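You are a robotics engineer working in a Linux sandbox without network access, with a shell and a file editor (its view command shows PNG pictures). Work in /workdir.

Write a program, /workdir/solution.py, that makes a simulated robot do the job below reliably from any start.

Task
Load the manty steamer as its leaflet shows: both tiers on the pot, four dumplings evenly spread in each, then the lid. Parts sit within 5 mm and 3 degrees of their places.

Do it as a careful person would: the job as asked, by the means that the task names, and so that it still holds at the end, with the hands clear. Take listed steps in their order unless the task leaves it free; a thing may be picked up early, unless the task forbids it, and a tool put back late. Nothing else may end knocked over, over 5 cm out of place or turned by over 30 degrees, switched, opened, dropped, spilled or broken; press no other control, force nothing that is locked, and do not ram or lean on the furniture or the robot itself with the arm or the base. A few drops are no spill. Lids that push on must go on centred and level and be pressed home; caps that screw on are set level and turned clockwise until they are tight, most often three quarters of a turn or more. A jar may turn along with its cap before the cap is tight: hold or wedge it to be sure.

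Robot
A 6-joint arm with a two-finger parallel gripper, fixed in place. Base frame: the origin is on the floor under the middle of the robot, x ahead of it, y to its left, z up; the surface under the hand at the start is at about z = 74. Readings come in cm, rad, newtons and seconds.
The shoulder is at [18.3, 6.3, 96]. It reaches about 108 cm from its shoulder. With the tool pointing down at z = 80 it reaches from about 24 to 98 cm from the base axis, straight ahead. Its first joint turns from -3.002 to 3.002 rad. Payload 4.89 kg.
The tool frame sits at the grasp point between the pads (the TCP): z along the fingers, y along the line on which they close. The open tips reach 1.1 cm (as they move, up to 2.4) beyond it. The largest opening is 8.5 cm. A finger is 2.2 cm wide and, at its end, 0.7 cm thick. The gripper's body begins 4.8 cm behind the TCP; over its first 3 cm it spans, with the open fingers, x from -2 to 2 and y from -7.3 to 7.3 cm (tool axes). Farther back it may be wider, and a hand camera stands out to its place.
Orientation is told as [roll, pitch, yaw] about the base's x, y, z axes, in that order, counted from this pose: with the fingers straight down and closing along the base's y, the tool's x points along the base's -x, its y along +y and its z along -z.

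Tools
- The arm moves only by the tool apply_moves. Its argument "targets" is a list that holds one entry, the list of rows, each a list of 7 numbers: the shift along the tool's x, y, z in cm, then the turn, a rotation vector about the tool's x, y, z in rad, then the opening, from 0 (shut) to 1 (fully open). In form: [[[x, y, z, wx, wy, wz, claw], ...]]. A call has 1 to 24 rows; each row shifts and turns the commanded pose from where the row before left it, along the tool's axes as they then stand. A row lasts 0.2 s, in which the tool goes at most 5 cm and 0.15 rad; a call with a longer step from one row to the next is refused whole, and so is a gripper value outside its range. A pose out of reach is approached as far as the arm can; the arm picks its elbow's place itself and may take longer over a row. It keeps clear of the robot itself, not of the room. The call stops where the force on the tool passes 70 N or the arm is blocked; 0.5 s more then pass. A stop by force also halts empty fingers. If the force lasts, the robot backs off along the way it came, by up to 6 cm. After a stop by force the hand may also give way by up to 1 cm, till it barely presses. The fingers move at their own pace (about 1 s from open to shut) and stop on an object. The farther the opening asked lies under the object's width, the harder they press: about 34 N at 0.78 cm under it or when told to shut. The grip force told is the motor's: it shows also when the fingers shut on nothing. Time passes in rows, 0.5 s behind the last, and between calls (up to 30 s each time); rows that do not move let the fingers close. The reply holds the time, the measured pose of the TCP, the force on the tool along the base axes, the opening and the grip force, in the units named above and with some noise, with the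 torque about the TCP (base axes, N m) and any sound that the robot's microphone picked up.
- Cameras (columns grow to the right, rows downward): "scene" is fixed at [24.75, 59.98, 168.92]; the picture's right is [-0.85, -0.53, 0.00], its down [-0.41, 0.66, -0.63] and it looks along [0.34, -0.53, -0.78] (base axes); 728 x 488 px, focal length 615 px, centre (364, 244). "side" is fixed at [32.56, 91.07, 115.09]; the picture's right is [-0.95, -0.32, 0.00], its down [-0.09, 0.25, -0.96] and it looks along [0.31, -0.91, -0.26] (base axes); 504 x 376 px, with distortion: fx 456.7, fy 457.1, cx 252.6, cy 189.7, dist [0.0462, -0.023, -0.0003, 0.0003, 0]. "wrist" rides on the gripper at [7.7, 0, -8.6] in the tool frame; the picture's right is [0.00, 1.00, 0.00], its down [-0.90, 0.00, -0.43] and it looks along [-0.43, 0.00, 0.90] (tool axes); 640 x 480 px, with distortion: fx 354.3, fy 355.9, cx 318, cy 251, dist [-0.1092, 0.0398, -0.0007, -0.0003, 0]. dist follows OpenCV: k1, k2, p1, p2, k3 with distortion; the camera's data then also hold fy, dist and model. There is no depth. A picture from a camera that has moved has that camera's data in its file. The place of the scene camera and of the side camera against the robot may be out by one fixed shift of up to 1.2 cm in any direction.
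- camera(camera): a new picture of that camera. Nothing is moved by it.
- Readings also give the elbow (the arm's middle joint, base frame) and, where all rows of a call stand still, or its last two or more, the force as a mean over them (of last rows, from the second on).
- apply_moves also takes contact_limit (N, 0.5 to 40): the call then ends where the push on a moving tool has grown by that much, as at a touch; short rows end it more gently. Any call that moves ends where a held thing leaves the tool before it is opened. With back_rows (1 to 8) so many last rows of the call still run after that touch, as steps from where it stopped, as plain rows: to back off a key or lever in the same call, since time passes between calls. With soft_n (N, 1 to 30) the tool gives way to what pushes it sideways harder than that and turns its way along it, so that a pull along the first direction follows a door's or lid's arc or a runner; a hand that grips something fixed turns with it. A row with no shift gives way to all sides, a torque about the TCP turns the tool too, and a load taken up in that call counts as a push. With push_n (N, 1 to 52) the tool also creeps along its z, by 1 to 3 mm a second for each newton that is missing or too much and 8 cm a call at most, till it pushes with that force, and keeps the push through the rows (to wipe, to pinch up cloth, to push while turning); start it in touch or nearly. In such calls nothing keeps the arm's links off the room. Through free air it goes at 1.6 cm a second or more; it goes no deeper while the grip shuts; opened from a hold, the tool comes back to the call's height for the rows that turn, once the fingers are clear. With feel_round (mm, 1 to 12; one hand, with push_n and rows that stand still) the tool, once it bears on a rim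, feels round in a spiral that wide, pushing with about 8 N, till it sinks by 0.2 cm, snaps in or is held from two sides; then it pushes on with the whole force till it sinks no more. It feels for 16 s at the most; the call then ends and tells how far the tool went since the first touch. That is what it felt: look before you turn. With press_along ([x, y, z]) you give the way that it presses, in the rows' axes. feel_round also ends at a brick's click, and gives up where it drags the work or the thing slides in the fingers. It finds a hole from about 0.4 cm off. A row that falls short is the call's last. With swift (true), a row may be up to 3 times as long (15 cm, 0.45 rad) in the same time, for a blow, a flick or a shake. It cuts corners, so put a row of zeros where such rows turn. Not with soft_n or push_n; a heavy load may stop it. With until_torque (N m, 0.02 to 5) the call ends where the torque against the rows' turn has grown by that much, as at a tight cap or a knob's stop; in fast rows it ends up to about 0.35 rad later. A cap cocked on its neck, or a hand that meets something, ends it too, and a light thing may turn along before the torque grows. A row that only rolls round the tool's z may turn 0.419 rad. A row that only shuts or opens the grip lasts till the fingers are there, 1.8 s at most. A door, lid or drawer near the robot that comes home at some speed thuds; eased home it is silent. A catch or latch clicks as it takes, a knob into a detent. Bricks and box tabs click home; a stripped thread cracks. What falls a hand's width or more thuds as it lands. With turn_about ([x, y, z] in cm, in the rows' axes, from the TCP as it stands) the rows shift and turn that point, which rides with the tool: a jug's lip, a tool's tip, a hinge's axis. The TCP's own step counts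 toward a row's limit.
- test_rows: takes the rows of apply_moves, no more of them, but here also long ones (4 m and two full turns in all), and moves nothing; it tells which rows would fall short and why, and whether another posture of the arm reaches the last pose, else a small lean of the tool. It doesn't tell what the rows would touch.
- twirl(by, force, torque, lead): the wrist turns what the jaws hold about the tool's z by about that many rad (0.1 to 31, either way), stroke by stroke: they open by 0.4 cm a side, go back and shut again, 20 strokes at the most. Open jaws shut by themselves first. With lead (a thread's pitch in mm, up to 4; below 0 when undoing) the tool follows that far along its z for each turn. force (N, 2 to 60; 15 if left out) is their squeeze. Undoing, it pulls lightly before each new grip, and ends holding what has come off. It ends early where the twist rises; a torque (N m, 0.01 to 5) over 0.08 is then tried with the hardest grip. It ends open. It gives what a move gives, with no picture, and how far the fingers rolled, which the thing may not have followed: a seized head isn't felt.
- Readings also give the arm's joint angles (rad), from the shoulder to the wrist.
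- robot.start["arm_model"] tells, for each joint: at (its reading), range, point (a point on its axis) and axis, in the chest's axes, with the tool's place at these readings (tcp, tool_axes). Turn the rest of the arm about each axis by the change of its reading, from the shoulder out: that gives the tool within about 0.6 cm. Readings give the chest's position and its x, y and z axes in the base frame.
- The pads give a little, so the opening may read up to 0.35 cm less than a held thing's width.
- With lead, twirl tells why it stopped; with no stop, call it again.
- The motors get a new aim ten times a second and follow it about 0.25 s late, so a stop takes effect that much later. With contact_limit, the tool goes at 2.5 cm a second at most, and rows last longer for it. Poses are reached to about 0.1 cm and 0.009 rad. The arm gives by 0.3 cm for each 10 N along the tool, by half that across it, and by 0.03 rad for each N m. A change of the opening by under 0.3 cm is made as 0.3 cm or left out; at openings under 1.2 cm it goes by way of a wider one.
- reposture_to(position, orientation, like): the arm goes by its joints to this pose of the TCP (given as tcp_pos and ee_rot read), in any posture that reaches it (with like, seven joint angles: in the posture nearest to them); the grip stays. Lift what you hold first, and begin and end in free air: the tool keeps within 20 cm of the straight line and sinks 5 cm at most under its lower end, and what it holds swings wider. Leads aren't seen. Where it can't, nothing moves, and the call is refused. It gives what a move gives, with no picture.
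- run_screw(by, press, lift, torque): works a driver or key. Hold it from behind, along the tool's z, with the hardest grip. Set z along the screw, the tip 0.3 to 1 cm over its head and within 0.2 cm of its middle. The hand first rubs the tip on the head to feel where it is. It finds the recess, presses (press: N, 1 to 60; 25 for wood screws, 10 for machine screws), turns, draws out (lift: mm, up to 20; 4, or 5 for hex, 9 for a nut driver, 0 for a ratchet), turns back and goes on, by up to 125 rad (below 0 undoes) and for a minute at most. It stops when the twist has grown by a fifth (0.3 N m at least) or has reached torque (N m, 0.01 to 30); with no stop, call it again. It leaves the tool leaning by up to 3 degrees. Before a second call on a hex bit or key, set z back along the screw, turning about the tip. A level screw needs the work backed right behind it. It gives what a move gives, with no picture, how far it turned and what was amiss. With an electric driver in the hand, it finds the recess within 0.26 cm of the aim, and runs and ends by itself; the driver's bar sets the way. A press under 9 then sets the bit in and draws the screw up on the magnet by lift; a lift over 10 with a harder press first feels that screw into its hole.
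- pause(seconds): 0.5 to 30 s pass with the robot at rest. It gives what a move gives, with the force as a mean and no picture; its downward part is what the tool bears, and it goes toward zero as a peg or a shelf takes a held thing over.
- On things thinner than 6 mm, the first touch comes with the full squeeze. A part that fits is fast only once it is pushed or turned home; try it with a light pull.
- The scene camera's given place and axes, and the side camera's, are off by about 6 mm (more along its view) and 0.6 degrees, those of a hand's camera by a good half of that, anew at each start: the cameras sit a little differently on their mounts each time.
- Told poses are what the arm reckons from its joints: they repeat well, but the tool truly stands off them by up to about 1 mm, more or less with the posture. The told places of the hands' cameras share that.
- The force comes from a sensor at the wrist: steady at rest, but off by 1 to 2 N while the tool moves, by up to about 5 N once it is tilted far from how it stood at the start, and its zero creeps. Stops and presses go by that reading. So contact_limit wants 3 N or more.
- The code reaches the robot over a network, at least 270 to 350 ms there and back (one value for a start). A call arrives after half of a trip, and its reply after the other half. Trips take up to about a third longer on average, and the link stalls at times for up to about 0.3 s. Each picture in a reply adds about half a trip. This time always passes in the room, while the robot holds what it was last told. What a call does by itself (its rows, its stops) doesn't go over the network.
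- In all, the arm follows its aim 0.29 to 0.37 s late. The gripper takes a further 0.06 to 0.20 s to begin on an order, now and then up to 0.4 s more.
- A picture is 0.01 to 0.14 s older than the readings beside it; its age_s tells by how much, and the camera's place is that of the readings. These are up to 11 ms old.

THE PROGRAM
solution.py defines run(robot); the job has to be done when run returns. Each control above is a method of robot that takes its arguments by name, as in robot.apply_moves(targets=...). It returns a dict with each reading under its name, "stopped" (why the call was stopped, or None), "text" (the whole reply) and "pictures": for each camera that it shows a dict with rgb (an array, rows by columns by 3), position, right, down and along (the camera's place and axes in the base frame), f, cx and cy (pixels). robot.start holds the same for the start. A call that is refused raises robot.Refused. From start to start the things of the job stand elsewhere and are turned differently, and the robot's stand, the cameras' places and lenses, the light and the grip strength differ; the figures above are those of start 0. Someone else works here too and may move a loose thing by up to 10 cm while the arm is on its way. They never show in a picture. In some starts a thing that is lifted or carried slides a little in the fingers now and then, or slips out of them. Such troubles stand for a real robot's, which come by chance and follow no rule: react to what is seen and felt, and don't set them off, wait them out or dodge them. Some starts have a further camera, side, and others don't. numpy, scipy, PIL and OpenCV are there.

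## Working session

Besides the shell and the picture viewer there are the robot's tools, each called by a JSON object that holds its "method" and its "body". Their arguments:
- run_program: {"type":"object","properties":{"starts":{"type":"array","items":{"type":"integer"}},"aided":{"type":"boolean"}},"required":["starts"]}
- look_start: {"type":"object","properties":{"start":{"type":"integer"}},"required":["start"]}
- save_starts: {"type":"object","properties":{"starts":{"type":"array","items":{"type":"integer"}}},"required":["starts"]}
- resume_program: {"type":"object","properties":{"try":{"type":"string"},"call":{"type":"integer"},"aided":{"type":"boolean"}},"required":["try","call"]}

Start 0 reads:
t: 0.0
tcp_pos: [41.11, -38.95, 106.26]
ee_rot: [0.0, 0.0, 0.0]
contact_force: [0.0, 0.0, 0.0]
wrist_torque: [0.0, 0.0, 0.0]
finger_gap: 8.52
gripper_force: 0.1
joint angles: [-1.096, 0.054, 0.0, 1.721, 1.775, 1.571, -1.096]
elbow: [7.7, -1.7, 138.38]
chest position: [-0.0, -0.01, 96.0]
chest axes: [[1.0, 0.0, 0.0], [0.0, 1.0, 0.0], [0.0, 0.0, 1.0]]
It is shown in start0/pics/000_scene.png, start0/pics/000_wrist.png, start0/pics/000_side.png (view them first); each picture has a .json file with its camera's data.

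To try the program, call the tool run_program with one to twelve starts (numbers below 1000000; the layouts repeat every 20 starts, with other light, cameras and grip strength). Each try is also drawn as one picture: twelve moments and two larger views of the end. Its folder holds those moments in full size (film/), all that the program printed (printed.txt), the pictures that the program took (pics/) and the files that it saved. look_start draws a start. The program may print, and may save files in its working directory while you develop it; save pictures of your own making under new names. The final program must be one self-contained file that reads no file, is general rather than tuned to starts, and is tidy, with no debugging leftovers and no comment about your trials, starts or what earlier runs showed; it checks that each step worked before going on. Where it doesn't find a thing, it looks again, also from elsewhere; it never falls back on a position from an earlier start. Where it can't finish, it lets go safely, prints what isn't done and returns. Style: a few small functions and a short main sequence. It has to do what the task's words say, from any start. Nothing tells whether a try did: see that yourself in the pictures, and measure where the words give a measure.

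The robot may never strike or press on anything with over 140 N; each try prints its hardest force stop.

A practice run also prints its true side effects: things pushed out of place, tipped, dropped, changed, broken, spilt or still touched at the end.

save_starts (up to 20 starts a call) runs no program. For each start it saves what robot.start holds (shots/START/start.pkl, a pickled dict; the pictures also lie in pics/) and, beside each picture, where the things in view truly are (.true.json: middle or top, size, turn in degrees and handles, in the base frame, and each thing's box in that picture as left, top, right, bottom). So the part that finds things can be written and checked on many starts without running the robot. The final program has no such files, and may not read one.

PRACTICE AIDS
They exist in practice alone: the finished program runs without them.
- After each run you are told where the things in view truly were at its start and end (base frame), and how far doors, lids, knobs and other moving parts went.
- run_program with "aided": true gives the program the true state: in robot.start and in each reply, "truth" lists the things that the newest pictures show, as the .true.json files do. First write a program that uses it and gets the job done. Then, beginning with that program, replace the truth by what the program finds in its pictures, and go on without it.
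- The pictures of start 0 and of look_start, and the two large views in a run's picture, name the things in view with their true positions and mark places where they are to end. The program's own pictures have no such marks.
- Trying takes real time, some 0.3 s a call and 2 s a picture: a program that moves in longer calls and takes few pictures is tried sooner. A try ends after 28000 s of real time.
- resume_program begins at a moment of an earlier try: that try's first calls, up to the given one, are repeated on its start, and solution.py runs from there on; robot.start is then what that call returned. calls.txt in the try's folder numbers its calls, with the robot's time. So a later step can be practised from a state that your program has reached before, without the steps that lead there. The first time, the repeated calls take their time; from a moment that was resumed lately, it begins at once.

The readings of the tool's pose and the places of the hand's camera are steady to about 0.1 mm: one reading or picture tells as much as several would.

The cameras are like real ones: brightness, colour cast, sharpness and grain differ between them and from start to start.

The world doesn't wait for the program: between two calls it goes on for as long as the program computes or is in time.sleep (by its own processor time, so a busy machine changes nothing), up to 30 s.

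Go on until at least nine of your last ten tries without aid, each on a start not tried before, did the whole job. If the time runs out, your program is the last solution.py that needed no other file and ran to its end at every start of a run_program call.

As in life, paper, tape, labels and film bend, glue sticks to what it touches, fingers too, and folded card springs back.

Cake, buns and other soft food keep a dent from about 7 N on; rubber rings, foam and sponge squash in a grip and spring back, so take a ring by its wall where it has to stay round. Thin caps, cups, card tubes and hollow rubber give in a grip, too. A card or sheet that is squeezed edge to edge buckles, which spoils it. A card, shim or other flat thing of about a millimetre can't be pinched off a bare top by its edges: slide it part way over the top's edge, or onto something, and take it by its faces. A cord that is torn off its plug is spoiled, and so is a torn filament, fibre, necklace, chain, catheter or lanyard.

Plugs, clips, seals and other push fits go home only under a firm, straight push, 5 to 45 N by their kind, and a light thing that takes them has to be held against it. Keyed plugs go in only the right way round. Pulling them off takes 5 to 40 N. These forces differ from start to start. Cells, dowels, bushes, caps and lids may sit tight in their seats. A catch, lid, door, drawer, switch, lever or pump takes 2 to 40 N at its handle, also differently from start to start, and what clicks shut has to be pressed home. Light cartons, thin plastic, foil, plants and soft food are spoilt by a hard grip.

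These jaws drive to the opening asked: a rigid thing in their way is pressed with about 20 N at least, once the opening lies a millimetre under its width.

```bash
cd /workdir; ls -laR . | head -50; cat start0/pics/*.json; nproc; free -g
```

```text
.:
total 16
drwxr-xr-x  4 agent agent 4096 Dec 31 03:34 .
drwxr-xr-x 22 root  root  4096 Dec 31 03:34 ..
drwxr-xr-x  2 agent agent 4096 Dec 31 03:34 pics
drwxr-xr-x  3 agent agent 4096 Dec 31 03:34 start0

./pics:
total 8
drwxr-xr-x 2 agent agent 4096 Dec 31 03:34 .
drwxr-xr-x 4 agent agent 4096 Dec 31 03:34 ..

./start0:
total 12
drwxr-xr-x 3 agent agent 4096 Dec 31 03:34 .
drwxr-xr-x 4 agent agent 4096 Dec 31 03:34 ..
drwxr-xr-x 2 agent agent 4096 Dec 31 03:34 pics

./start0/pics:
total 1308
drwxr-xr-x 2 agent agent   4096 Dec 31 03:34 .
drwxr-xr-x 3 agent agent   4096 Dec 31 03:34 ..
-rw-r--r-- 1 agent agent    195 Jan  1  1970 000_scene.json
-rw-r--r-- 1 agent agent 560511 Jan  1  1970 000_scene.png
-rw-r--r-- 1 agent agent    274 Jan  1  1970 000_side.json
-rw-r--r-- 1 agent agent 305727 Jan  1  1970 000_side.png
-rw-r--r-- 1 agent agent    274 Jan  1  1970 000_wrist.json
-rw-r--r-- 1 agent agent 447417 Jan  1  1970 000_wrist.png
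{"position": [24.75, 59.98, 168.92], "right": [-0.8462, -0.5329, 0.0], "down": [-0.414, 0.6575, -0.6295], "along": [0.3354, -0.5327, -0.777], "f": 614.9, "cx": 364.0, "cy": 244.0, "age_s": 0.051}{"position": [32.56, 91.07, 115.09], "right": [-0.9462, -0.3236, 0.0], "down": [-0.0852, 0.2492, -0.9647], "along": [0.3122, -0.9128, -0.2633], "f": 456.7, "cx": 252.6, "cy": 189.7, "fy": 457.1, "dist": [0.0462, -0.023, -0.0003, 0.0003, 0], "model": "radial", "age_s": 0.05}{"position": [33.37, -38.94, 114.78], "right": [0.0008, 1.0, 0.0007], "down": [0.9032, -0.0009, 0.4293], "along": [0.4293, 0.0003, -0.9032], "f": 354.3, "cx": 318.0, "cy": 251.0, "fy": 355.9, "dist": [-0.1092, 0.0398, -0.0007, -0.0003, 0], "model": "radial", "age_s": 0.024}2
               total        used        free      shared  buff/cache   available
Mem:               3           0           3           0           0           3
Swap:              0           0           0
```

View /workdir/start0/pics/000_scene.png

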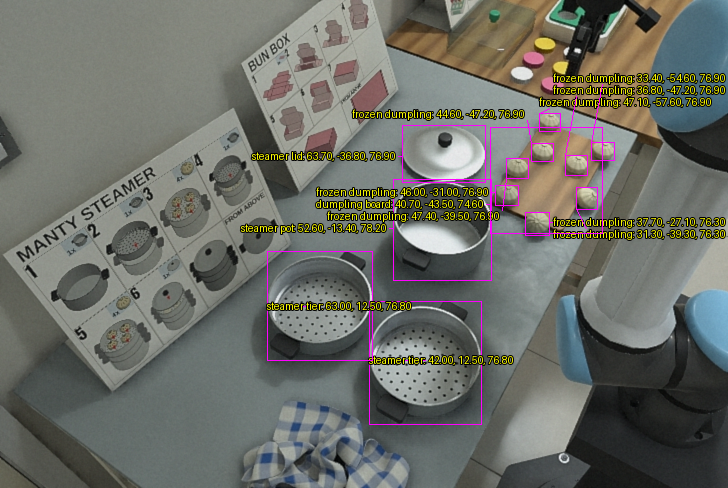

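View /workdir/start0/pics/000_wrist.png

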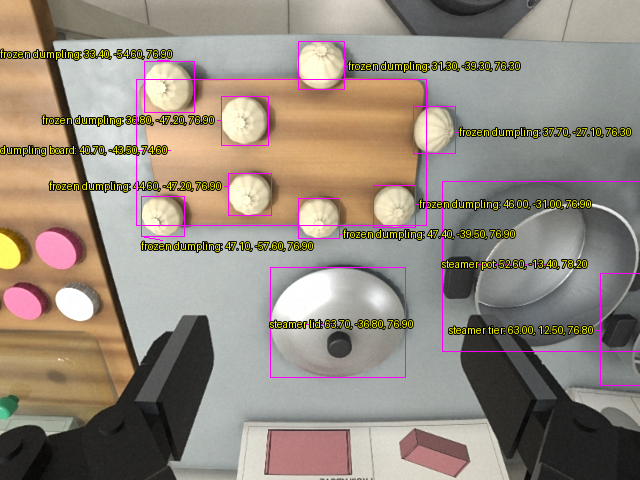

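View /workdir/start0/pics/000_side.png

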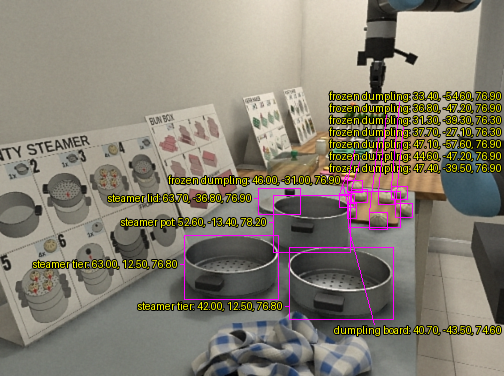

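{"method": "save_starts", "body": {"starts": [0,1,2,3,4,5,6,7,8,9,10,11,12,13,14,15,16,17,18,19]}}

```text
shots/0: start.pkl, pics/000_scene.true.json, pics/000_wrist.true.json, pics/000_side.true.json
shots/1: start.pkl, pics/000_scene.true.json, pics/000_wrist.true.json, pics/000_side.true.json
shots/2: start.pkl, pics/000_scene.true.json, pics/000_wrist.true.json, pics/000_side.true.json
shots/3: start.pkl, pics/000_scene.true.json, pics/000_wrist.true.json, pics/000_side.true.json
shots/4: start.pkl, pics/000_scene.true.json, pics/000_wrist.true.json, pics/000_side.true.json
shots/5: start.pkl, pics/000_scene.true.json, pics/000_wrist.true.json, pics/000_side.true.json
shots/6: start.pkl, pics/000_scene.true.json, pics/000_wrist.true.json, pics/000_side.true.json
shots/7: start.pkl, pics/000_scene.true.json, pics/000_wrist.true.json, pics/000_side.true.json
shots/8: start.pkl, pics/000_scene.true.json, pics/000_wrist.true.json, pics/000_side.true.json
shots/9: start.pkl, pics/000_scene.true.json, pics/000_wrist.true.json, pics/000_side.true.json
shots/10: start.pkl, pics/000_scene.true.json, pics/000_wrist.true.json, pics/000_side.true.json
shots/11: start.pkl, pics/000_scene.true.json, pics/000_wrist.true.json, pics/000_side.true.json
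shots/12: start.pkl, pics/000_scene.true.json, pics/000_wrist.true.json, pics/000_side.true.json
shots/13: start.pkl, pics/000_scene.true.json, pics/000_wrist.true.json, pics/000_side.true.json
shots/14: start.pkl, pics/000_scene.true.json, pics/000_wrist.true.json, pics/000_side.true.json
shots/15: start.pkl, pics/000_scene.true.json, pics/000_wrist.true.json, pics/000_side.true.json
shots/16: start.pkl, pics/000_scene.true.json, pics/000_wrist.true.json, pics/000_side.true.json
shots/17: start.pkl, pics/000_scene.true.json, pics/000_wrist.true.json, pics/000_side.true.json
shots/18: start.pkl, pics/000_scene.true.json, pics/000_wrist.true.json, pics/000_side.true.json
shots/19: start.pkl, pics/000_scene.true.json, pics/000_wrist.true.json, pics/000_side.true.json
```

```bash
cd /workdir; ls -R shots | head -40; python3 -V; python3 -c "import cv2,scipy,numpy;print(cv2.__version__,scipy.__version__,numpy.__version__)"
```

```text
shots:
0
1
10
11
12
13
14
15
16
17
18
19
2
3
4
5
6
7
8
9

shots/0:
pics
start.pkl

shots/0/pics:
000_scene.json
000_scene.png
000_scene.true.json
000_side.json
000_side.png
000_side.true.json
000_wrist.json
000_wrist.png
000_wrist.true.json

shots/1:
pics
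start.pkl
Python 3.13.15
4.12.0 1.16.1 2.3.5
```

```bash
cd /workdir; cat shots/0/pics/000_scene.true.json; echo; python3 -c "
import pickle
d=pickle.load(open('shots/0/start.pkl','rb'))
for k,v in d.items():
    if k=='pictures':
        for c,p in v.items(): print(c,{a:(b if a!='rgb' else b.shape) for a,b in p.items()})
    else: print(k,repr(v))
"
mkdir -p v; python3 -c "
import cv2,numpy as np
for n,(cam,sc) in enumerate([('scene',0.66),('wrist',0.75)]):
  for h in range(2):
    ims=[]
    for s in range(h*10,h*10+10):
        im=cv2.imread(f'shots/{s}/pics/000_{cam}.png'); im=cv2.resize(im,(480,340),interpolation=cv2.INTER_AREA)
        cv2.putText(im,str(s),(5,25),0,0.9,(0,0,255),2); ims.append(im)
    ims+= [ims[0]*0]*2
    cv2.imwrite(f'v/{cam}{h}.jpg',np.vstack([np.hstack(ims[i*4:i*4+4]) for i in range(3)]))
im=cv2.imread('shots/0/pics/000_scene.png')
cv2.imwrite('v/leaf.png',cv2.resize(im[100:400,0:300],None,fx=3.5,fy=3.5,interpolation=cv2.INTER_CUBIC))
"
```

```text
{"time_s": 0.0, "things": [{"name": "steamer pot", "centre": [52.6, -13.4, 78.2], "size": [23.8, 18.3, 8.5], "yaw": -88.0, "tilt": 0, "foot_top_z": [74.0, 82.5], "box": [393, 179, 491, 280]}, {"name": "steamer tier", "centre": [42.0, 12.5, 76.8], "size": [23.8, 18.3, 5.6], "yaw": -90.0, "tilt": 0, "foot_top_z": [74.0, 79.6], "box": [369, 301, 481, 424]}, {"name": "frozen dumpling", "centre": [46.0, -31.0, 76.9], "size": [4.6, 4.6, 3.4], "yaw": -87.0, "tilt": 0, "foot_top_z": [75.2, 78.6], "box": [495, 185, 518, 205]}, {"name": "frozen dumpling", "centre": [47.4, -39.5, 76.9], "size": [4.6, 4.6, 3.4], "yaw": 44.0, "tilt": 0, "foot_top_z": [75.2, 78.6], "box": [506, 158, 528, 178]}, {"name": "frozen dumpling", "centre": [44.6, -47.2, 76.9], "size": [4.6, 4.6, 3.4], "yaw": -176.0, "tilt": 0, "foot_top_z":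 [75.2, 78.6], "box": [531, 143, 553, 161]}, {"name": "frozen dumpling", "centre": [47.1, -57.6, 76.9], "size": [4.6, 4.6, 3.4], "yaw": -157.0, "tilt": 0, "foot_top_z": [75.2, 78.6], "box": [539, 113, 560, 131]}, {"name": "steamer tier", "centre": [63.0, 12.5, 76.8], "size": [23.8, 18.3, 5.6], "yaw": -90.0, "tilt": 0, "foot_top_z": [74.0, 79.6], "box": [267, 251, 372, 360]}, {"name": "frozen dumpling", "centre": [37.7, -27.1, 76.3], "size": [4.6, 4.6, 3.4], "yaw": 52.0, "tilt": 31, "foot_top_z": [73.2, 79.4], "box": [525, 212, 549, 235]}, {"name": "frozen dumpling", "centre": [31.3, -39.3, 76.3], "size": [4.6, 4.6, 3.4], "yaw": 96.0, "tilt": 31, "foot_top_z": [73.5, 79.1], "box": [576, 187, 597, 209]}, {"name": "frozen dumpling", "centre": [36.8, -47.2, 76.9], "size": [4.6, 4.6, 3.4], "yaw": 12.0, "tilt": 0, "foot_top_z": [75.2, 78.6], "box": [565, 155, 587, 175]}, {"name": "frozen dumpling", "centre": [33.4, -54.6, 76.9], "size": [4.6, 4.6, 3.4], "yaw": 36.0, "tilt": 0, "foot_top_z": [75.2, 78.6], "box": [591, 142, 614, 160]}, {"name": "steamer lid", "centre": [63.7, -36.8, 76.9], "size": [18.4, 18.4, 5.8], "yaw": -88.0, "tilt": 0, "foot_top_z": [74.0, 79.7], "box": [402, 125, 485, 182]}, {"name": "dumpling board", "centre": [40.7, -43.5, 74.6], "size": [30.0, 16.0, 1.2], "yaw": -90.0, "tilt": 0, "foot_top_z": [74.0, 75.2], "box": [490, 127, 602, 233]}]}
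stopped None
text 't: 0.0\ntcp_pos: [41.11, -38.95, 106.26]\nee_rot: [0.0, 0.0, 0.0]\ncontact_force: [0.0, 0.0, 0.0]\nwrist_torque: [0.0, 0.0, 0.0]\nfinger_gap: 8.52\ngripper_force: 0.1\njoint angles: [-1.096, 0.054, 0.0, 1.721, 1.775, 1.571, -1.096]\nelbow: [7.7, -1.7, 138.38]\nchest position: [-0.0, -0.01, 96.0]\nchest axes: [[1.0, 0.0, 0.0], [0.0, 1.0, 0.0], [0.0, 0.0, 1.0]]'
t 0.0
tcp_pos [41.11, -38.95, 106.26]
ee_rot [0.0, 0.0, 0.0]
contact_force [0.0, 0.0, 0.0]
wrist_torque [0.0, 0.0, 0.0]
finger_gap 8.52
gripper_force 0.1
joint angles [-1.096, 0.054, 0.0, 1.721, 1.775, 1.571, -1.096]
elbow [7.7, -1.7, 138.38]
chest position [-0.0, -0.01, 96.0]
chest axes [[1.0, 0.0, 0.0], [0.0, 1.0, 0.0], [0.0, 0.0, 1.0]]
scene {'position': array([ 24.75,  59.98, 168.92]), 'right': array([-0.8462, -0.5329,  0.    ]), 'down': array([-0.414 ,  0.6575, -0.6295]), 'along': array([ 0.3354, -0.5327, -0.777 ]), 'f': 614.9, 'cx': 364.0, 'cy': 244.0, 'age_s': 0.051, 'rgb': (488, 728, 3)}
wrist {'position': array([ 33.37, -38.94, 114.78]), 'right': array([8.e-04, 1.e+00, 7.e-04]), 'down': array([ 9.032e-01, -9.000e-04,  4.293e-01]), 'along': array([ 4.293e-01,  3.000e-04, -9.032e-01]), 'f': 354.3, 'cx': 318.0, 'cy': 251.0, 'fy': 355.9, 'dist': array([-0.1092,  0.0398, -0.0007, -0.0003,  0.    ]), 'model': 'radial', 'age_s': 0.024, 'rgb': (480, 640, 3)}
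side {'position': array([ 32.56,  91.07, 115.09]), 'right': array([-0.9462, -0.3236,  0.    ]), 'down': array([-0.0852,  0.2492, -0.9647]), 'along': array([ 0.3122, -0.9128, -0.2633]), 'f': 456.7, 'cx': 252.6, 'cy': 189.7, 'fy': 457.1, 'dist': array([ 0.0462, -0.023 , -0.0003,  0.0003,  0.    ]), 'model': 'radial', 'age_s': 0.05, 'rgb': (376, 504, 3)}
arm_model {'at': [-1.09572, 0.0548, 0.0, 1.72072, 1.77517, 1.5708, -1.09537], 'range': [[-2.96706, 2.96706], [-1.65806, 1.95477], [0.0, 0.0], [0.03491, 2.86234], [-1.15192, 4.76475], [-2.96706, 2.96706], [-3.05433, 3.05433]], 'point': [[6.0, 0.0, 0.0], [18.27, 6.31, 0.0], [18.27, 6.31, 0.0], [7.69, -1.75, 42.44], [25.25, -35.88, 34.47], [36.54, -30.07, 34.47], [41.11, -38.96, 24.47]], 'axis': [[0.0, 0.0, 1.0], [0.8892, 0.4575, 0.0], [0.0, 0.0, 0.0], [0.8892, 0.4575, 0.0], [-0.8892, -0.4575, 0.0], [-0.4575, 0.8892, 0.0003], [-0.0001, 0.0002, -1.0]], 'slides': [False, False, False, False, False, False, False], 'tcp': [41.11, -38.96, 10.26], 'tool_axes': [[-1.0, 0.0003, 0.0001], [0.0003, 1.0, 0.0002], [-0.0001, 0.0002, -1.0]]}
```

View /workdir/v/leaf.png

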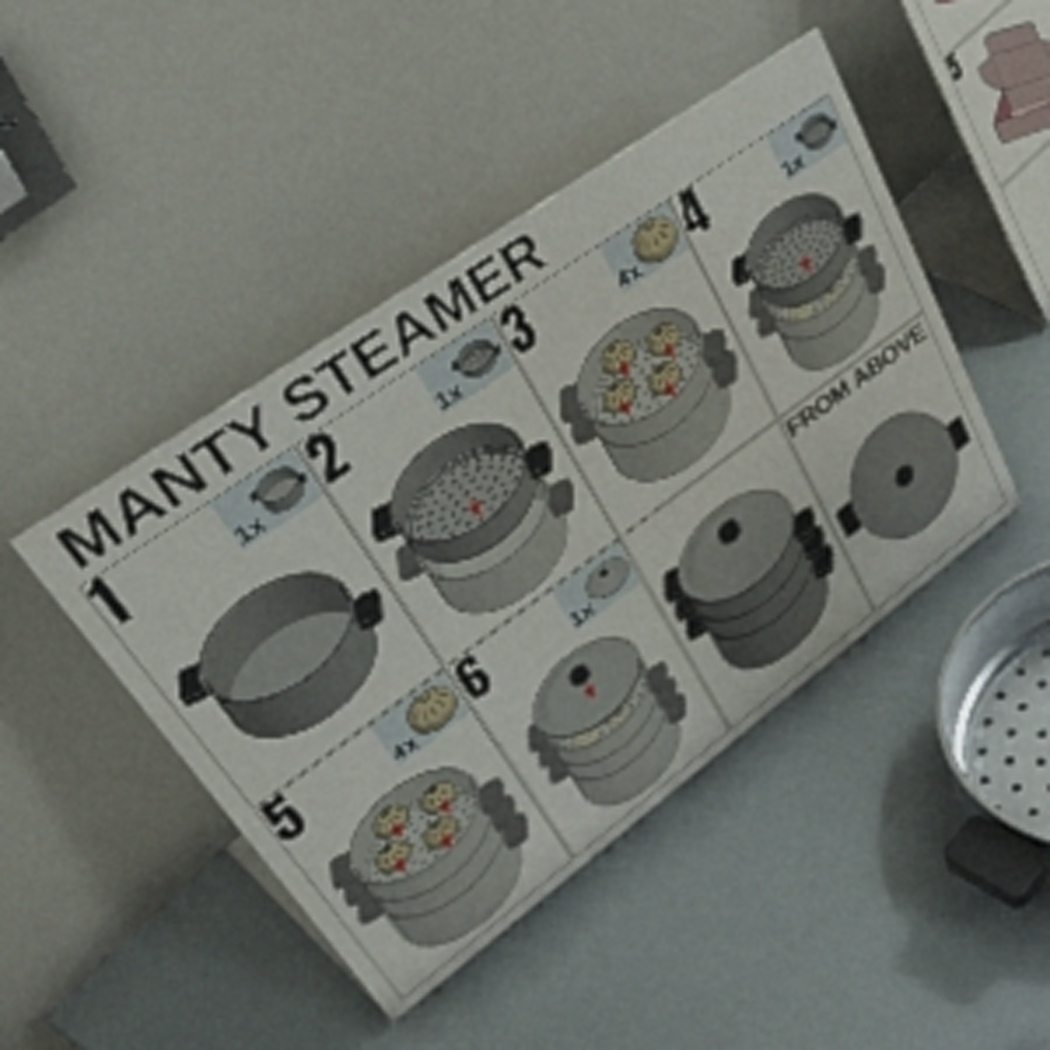

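View /workdir/v/scene0.jpg

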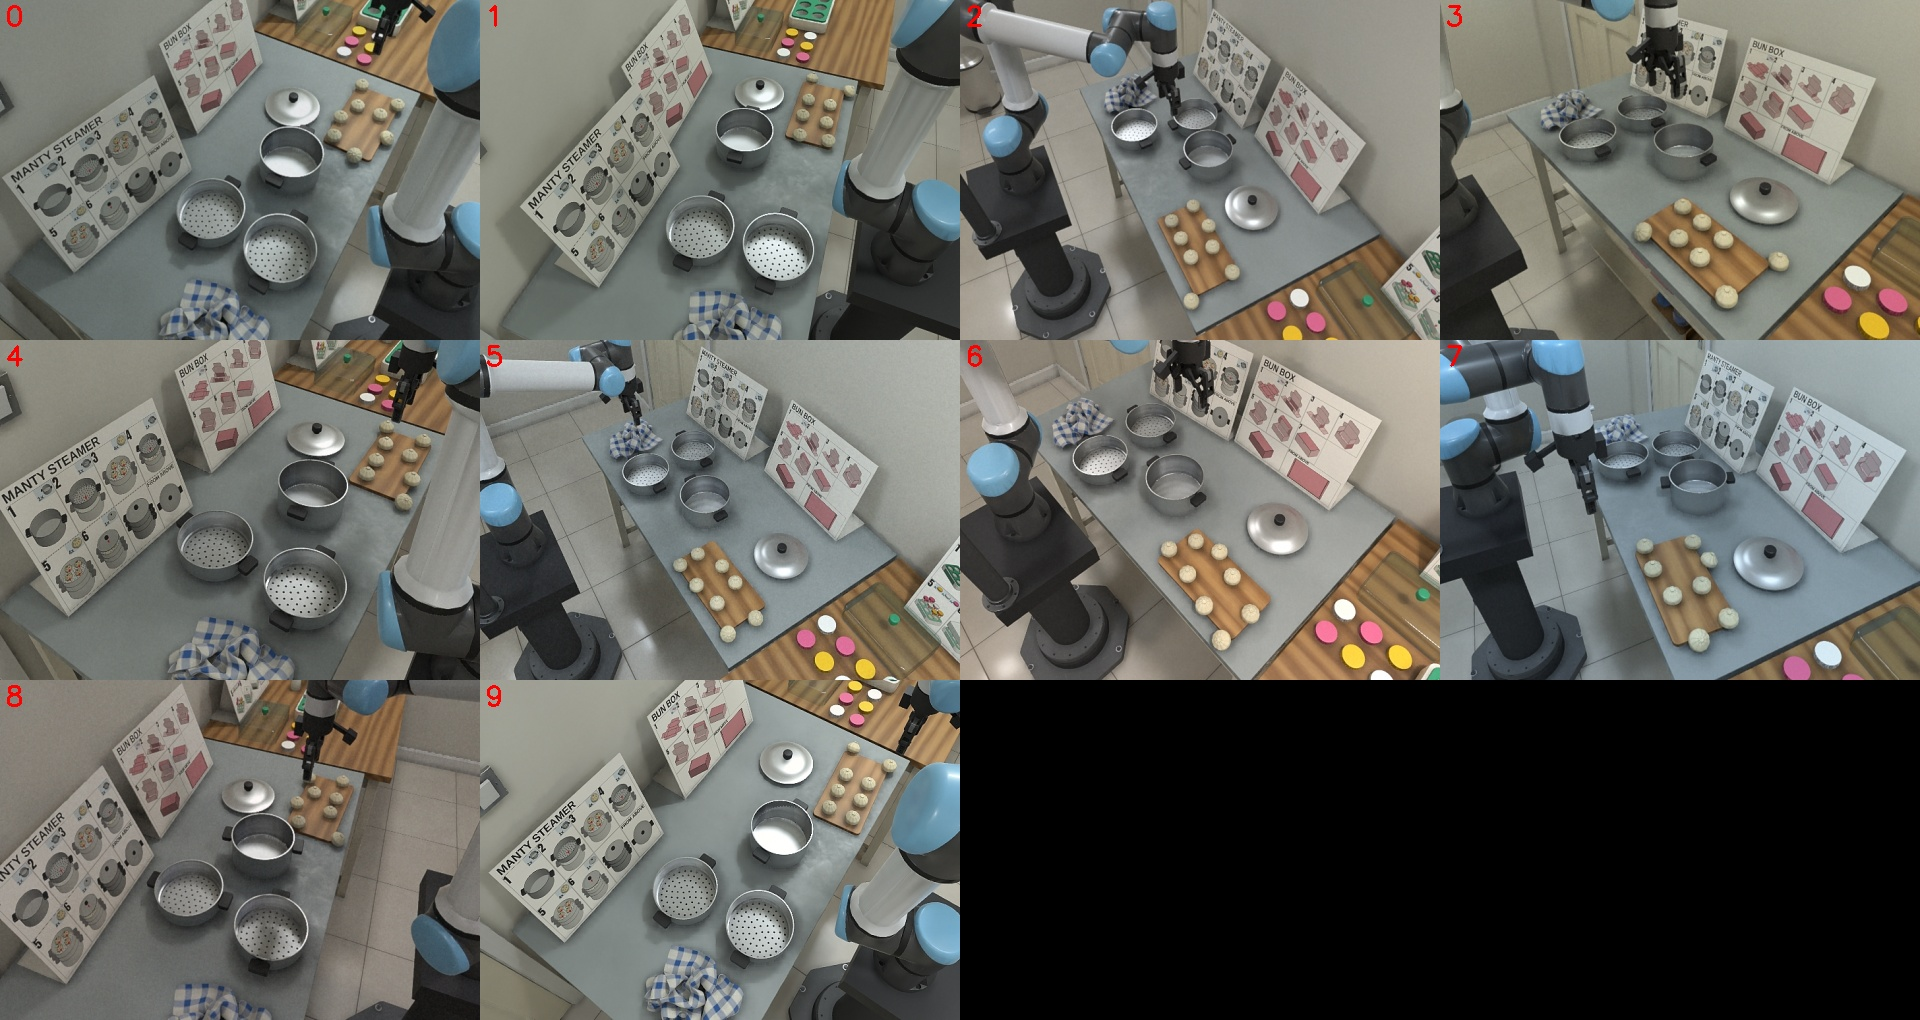

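View /workdir/v/scene1.jpg

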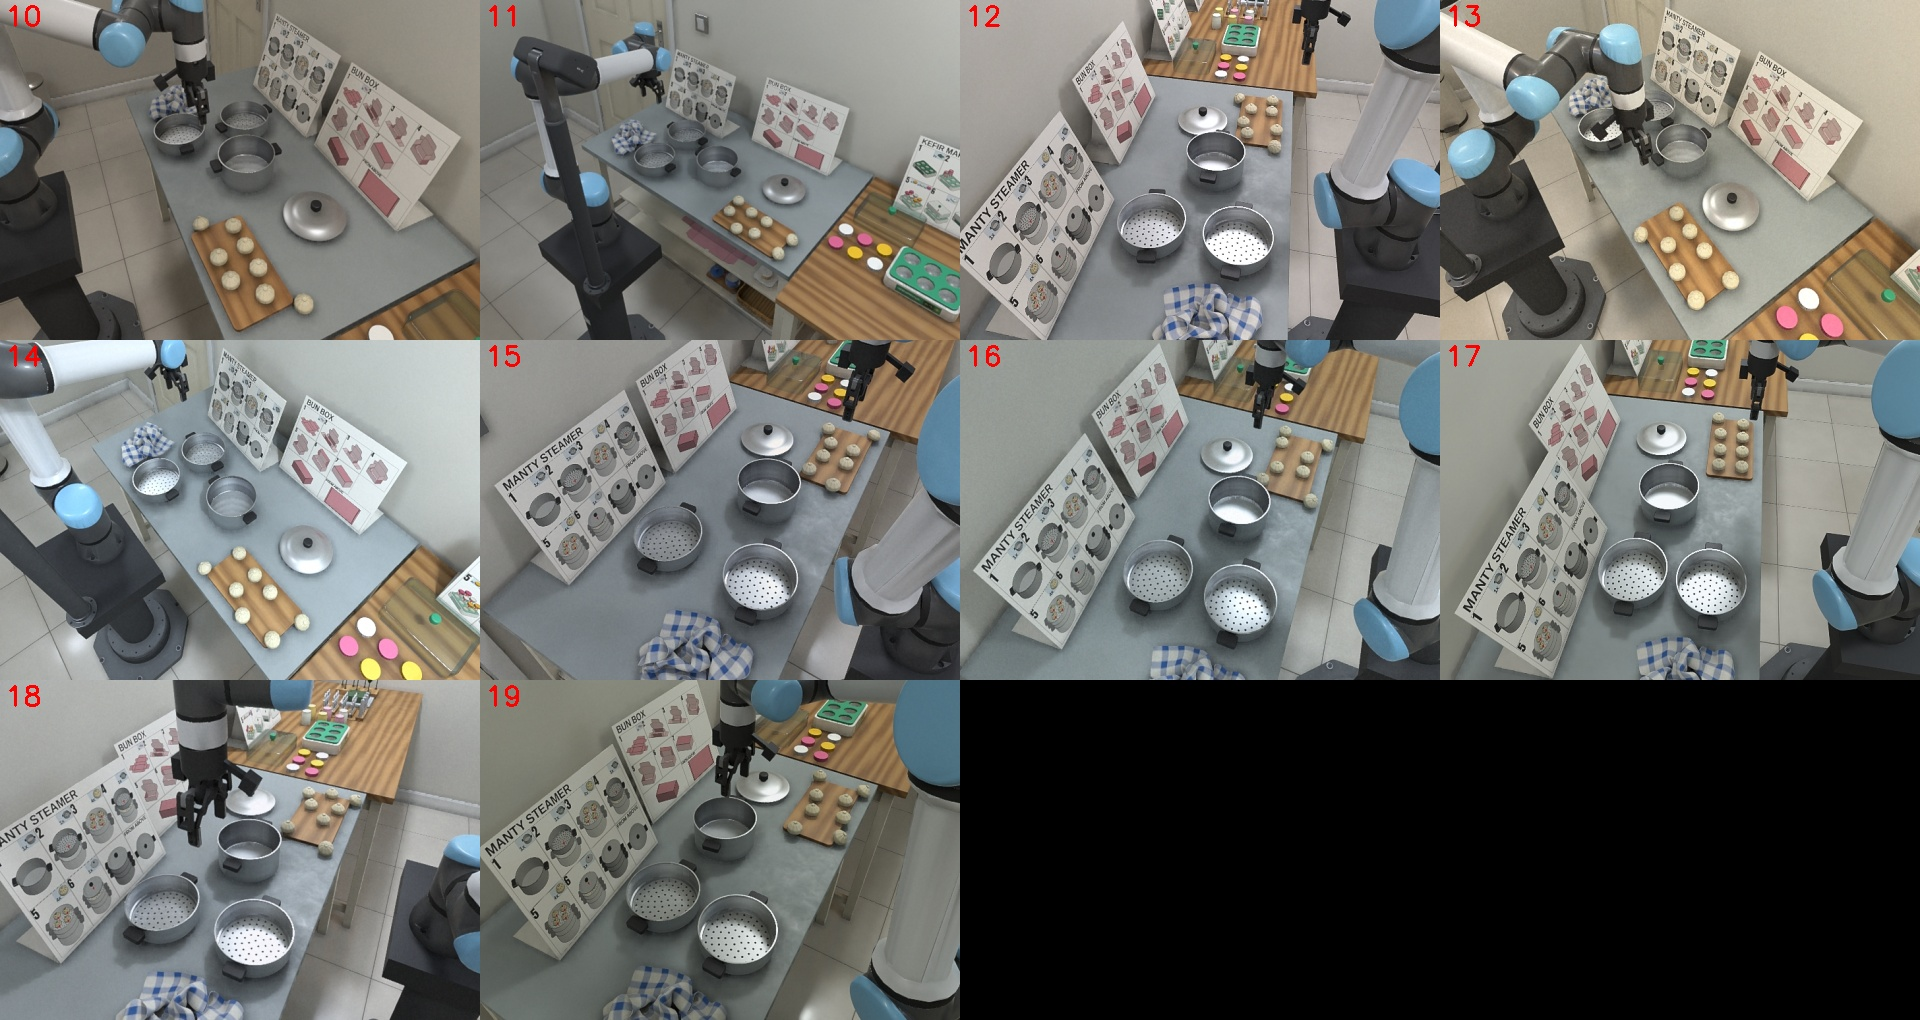

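```bash
cd /workdir; python3 -c "
import pickle,json,glob
for s in range(20):
    d=pickle.load(open(f'shots/{s}/start.pkl','rb'))
    T={}
    for f in glob.glob(f'shots/{s}/pics/*.true.json'):
        for t in json.load(open(f))['things']:
            T[(t['name'],tuple(t['centre']))]=t
    print('==',s,d['tcp_pos'],d['ee_rot'],d['joint angles'],d['chest position'],list(d['pictures']), d['pictures']['wrist']['f'])
    for k in sorted(T):
        t=T[k]
        if 'frozen' not in k[0]: print('  ',t['name'],t['centre'],t['size'],t['yaw'],t['tilt'],t['foot_top_z'],{a:b for a,b in t.items() if a not in ('name','centre','size','yaw','tilt','foot_top_z','box')})
    print('   D',[(tuple(t['centre']),t['tilt']) for k,t in sorted(T.items()) if 'frozen' in k[0]], {tuple(t['size']) for k,t in T.items() if 'frozen' in k[0]})
"
```

```text
== 0 [41.11, -38.95, 106.26] [0.0, 0.0, 0.0] [-1.096, 0.054, 0.0, 1.721, 1.775, 1.571, -1.096] [-0.0, -0.01, 96.0] ['scene', 'wrist', 'side'] 354.3
   dumpling board [40.7, -43.5, 74.6] [30.0, 16.0, 1.2] -90.0 0 [74.0, 75.2] {}
   steamer lid [63.7, -36.8, 76.9] [18.4, 18.4, 5.8] -88.0 0 [74.0, 79.7] {}
   steamer pot [52.6, -13.4, 78.2] [23.8, 18.3, 8.5] -88.0 0 [74.0, 82.5] {}
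   steamer tier [42.0, 12.5, 76.8] [23.8, 18.3, 5.6] -90.0 0 [74.0, 79.6] {}
   steamer tier [63.0, 12.5, 76.8] [23.8, 18.3, 5.6] -90.0 0 [74.0, 79.6] {}
   D [((31.3, -39.3, 76.3), 31), ((33.4, -54.6, 76.9), 0), ((36.8, -47.2, 76.9), 0), ((37.7, -27.1, 76.3), 31), ((44.6, -47.2, 76.9), 0), ((46.0, -31.0, 76.9), 0), ((47.1, -57.6, 76.9), 0), ((47.4, -39.5, 76.9), 0)] {(4.6, 4.6, 3.4)}
== 1 [13.97, -48.53, 110.74] [0.0, 0.0, 0.0] [-1.684, -0.04, 0.0, 1.702, 1.66, 1.571, -1.684] [0.01, 0.0, 96.0] ['scene', 'wrist', 'side'] 354.3
   dumpling board [35.7, -48.5, 74.6] [30.0, 16.0, 1.2] -90.0 0 [74.0, 75.2] {}
   steamer lid [57.8, -51.0, 76.9] [18.4, 18.4, 5.8] 159.0 0 [74.0, 79.7] {}
   steamer pot [55.5, -24.7, 78.2] [23.8, 18.3, 8.5] -87.0 0 [74.0, 82.5] {}
   steamer tier [35.8, 7.6, 76.8] [23.8, 18.3, 5.6] -92.0 0 [74.0, 79.6] {}
   steamer tier [56.8, 9.4, 76.8] [23.8, 18.3, 5.6] -93.0 0 [74.0, 79.6] {}
   D [((26.0, -62.8, 76.2), 25), ((29.5, -35.2, 76.9), 0), ((31.5, -43.1, 76.9), 0), ((31.8, -52.2, 76.9), 0), ((38.9, -34.4, 76.9), 0), ((39.6, -52.2, 76.9), 0), ((39.9, -43.8, 76.9), 0), ((40.6, -65.3, 76.2), 25)] {(4.6, 4.6, 3.4)}
== 2 [55.28, -20.19, 109.02] [-0.002, -0.002, 0.002] [-0.642, 0.063, 0.0, 1.642, 1.707, 1.571, -0.644] [0.0, 0.01, 96.0] ['scene', 'wrist', 'side'] 354.3
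   dumpling board [50.7, -48.5, 74.6] [30.0, 16.0, 1.2] -90.0 0 [74.0, 75.2] {}
   steamer lid [74.5, -44.1, 76.9] [18.4, 18.4, 5.8] 160.0 0 [74.0, 79.7] {}
   steamer pot [70.5, -19.1, 78.2] [23.8, 18.3, 8.5] 8.0 0 [74.0, 82.5] {}
   steamer tier [51.2, 8.0, 76.8] [23.8, 18.3, 5.6] -87.0 0 [74.0, 79.6] {}
   steamer tier [75.9, 2.6, 76.8] [23.8, 18.3, 5.6] -178.0 0 [74.0, 79.6] {}
   D [((41.0, -64.3, 75.7), 0), ((46.8, -52.2, 76.9), 0), ((46.8, -44.8, 76.9), 0), ((46.8, -37.4, 76.9), 0), ((54.6, -52.2, 76.9), 0), ((56.0, -62.5, 76.9), 0), ((56.0, -35.4, 76.9), 0), ((57.1, -44.8, 76.9), 0)] {(4.6, 4.6, 3.4)}
== 3 [60.2, -18.54, 102.11] [0.0, 0.0, 0.0] [-0.565, 0.194, 0.0, 1.672, 1.866, 1.571, -0.567] [0.0, -0.01, 96.0] ['scene', 'wrist', 'side'] 354.3
   dumpling board [50.7, -43.5, 74.6] [30.0, 16.0, 1.2] -90.0 0 [74.0, 75.2] {}
   steamer lid [74.3, -43.7, 76.9] [18.4, 18.4, 5.8] -97.0 0 [74.0, 79.7] {}
   steamer pot [69.6, -15.8, 78.2] [23.8, 18.3, 8.5] -89.0 0 [74.0, 82.5] {}
   steamer tier [51.8, 11.3, 76.8] [23.8, 18.3, 5.6] -95.0 0 [74.0, 79.6] {}
   steamer tier [75.2, 13.3, 76.8] [23.8, 18.3, 5.6] -95.0 0 [74.0, 79.6] {}
   D [((41.4, -32.2, 76.3), 37), ((44.1, -58.1, 76.9), 0), ((46.8, -47.2, 76.9), 0), ((46.8, -39.8, 76.9), 0), ((54.6, -47.2, 76.9), 0), ((54.6, -39.8, 76.9), 0), ((54.6, -32.4, 76.9), 0), ((60.4, -59.2, 75.7), 0)] {(4.6, 4.6, 3.4)}
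== 4 [38.97, -43.89, 100.65] [0.0, 0.0, 0.002] [-1.173, 0.15, 0.0, 1.765, 1.913, 1.571, -1.175] [0.02, -0.01, 96.0] ['scene', 'wrist', 'side'] 354.3
   dumpling board [40.7, -58.5, 74.6] [30.0, 16.0, 1.2] -90.0 0 [74.0, 75.2] {}
   steamer lid [65.4, -56.5, 76.9] [18.4, 18.4, 5.8] -23.0 0 [74.0, 79.7] {}
   steamer pot [53.6, -29.0, 78.2] [23.8, 18.3, 8.5] -84.0 0 [74.0, 82.5] {}
   steamer tier [42.0, -2.5, 76.8] [23.8, 18.3, 5.6] -90.0 0 [74.0, 79.6] {}
   steamer tier [65.8, -1.7, 76.8] [23.8, 18.3, 5.6] -8.0 0 [74.0, 79.6] {}
   D [((32.0, -42.5, 76.2), 25), ((33.0, -52.3, 76.9), 0), ((35.6, -71.7, 76.9), 0), ((36.8, -62.2, 76.9), 0), ((44.6, -54.8, 76.9), 0), ((44.6, -47.4, 76.9), 0), ((45.0, -64.0, 76.9), 0), ((47.7, -72.6, 76.9), 0)] {(4.6, 4.6, 3.4)}
== 5 [56.05, 15.16, 101.58] [0.0, 0.0, 0.0] [0.035, 0.08, 0.0, 1.817, 1.897, 1.571, 0.035] [0.01, -0.01, 96.0] ['scene', 'wrist', 'side'] 354.3Traceback (most recent call last):
  File "<string>", line 12, in <module>
    if 'frozen' not in k[0]: print('  ',t['name'],t['centre'],t['size'],t['yaw'],t['tilt'],t['foot_top_z'],{a:b for a,b in t.items() if a not in ('name','centre','size','yaw','tilt','foot_top_z','box')})
                                                              ~^^^^^^^^
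KeyError: 'size'
```

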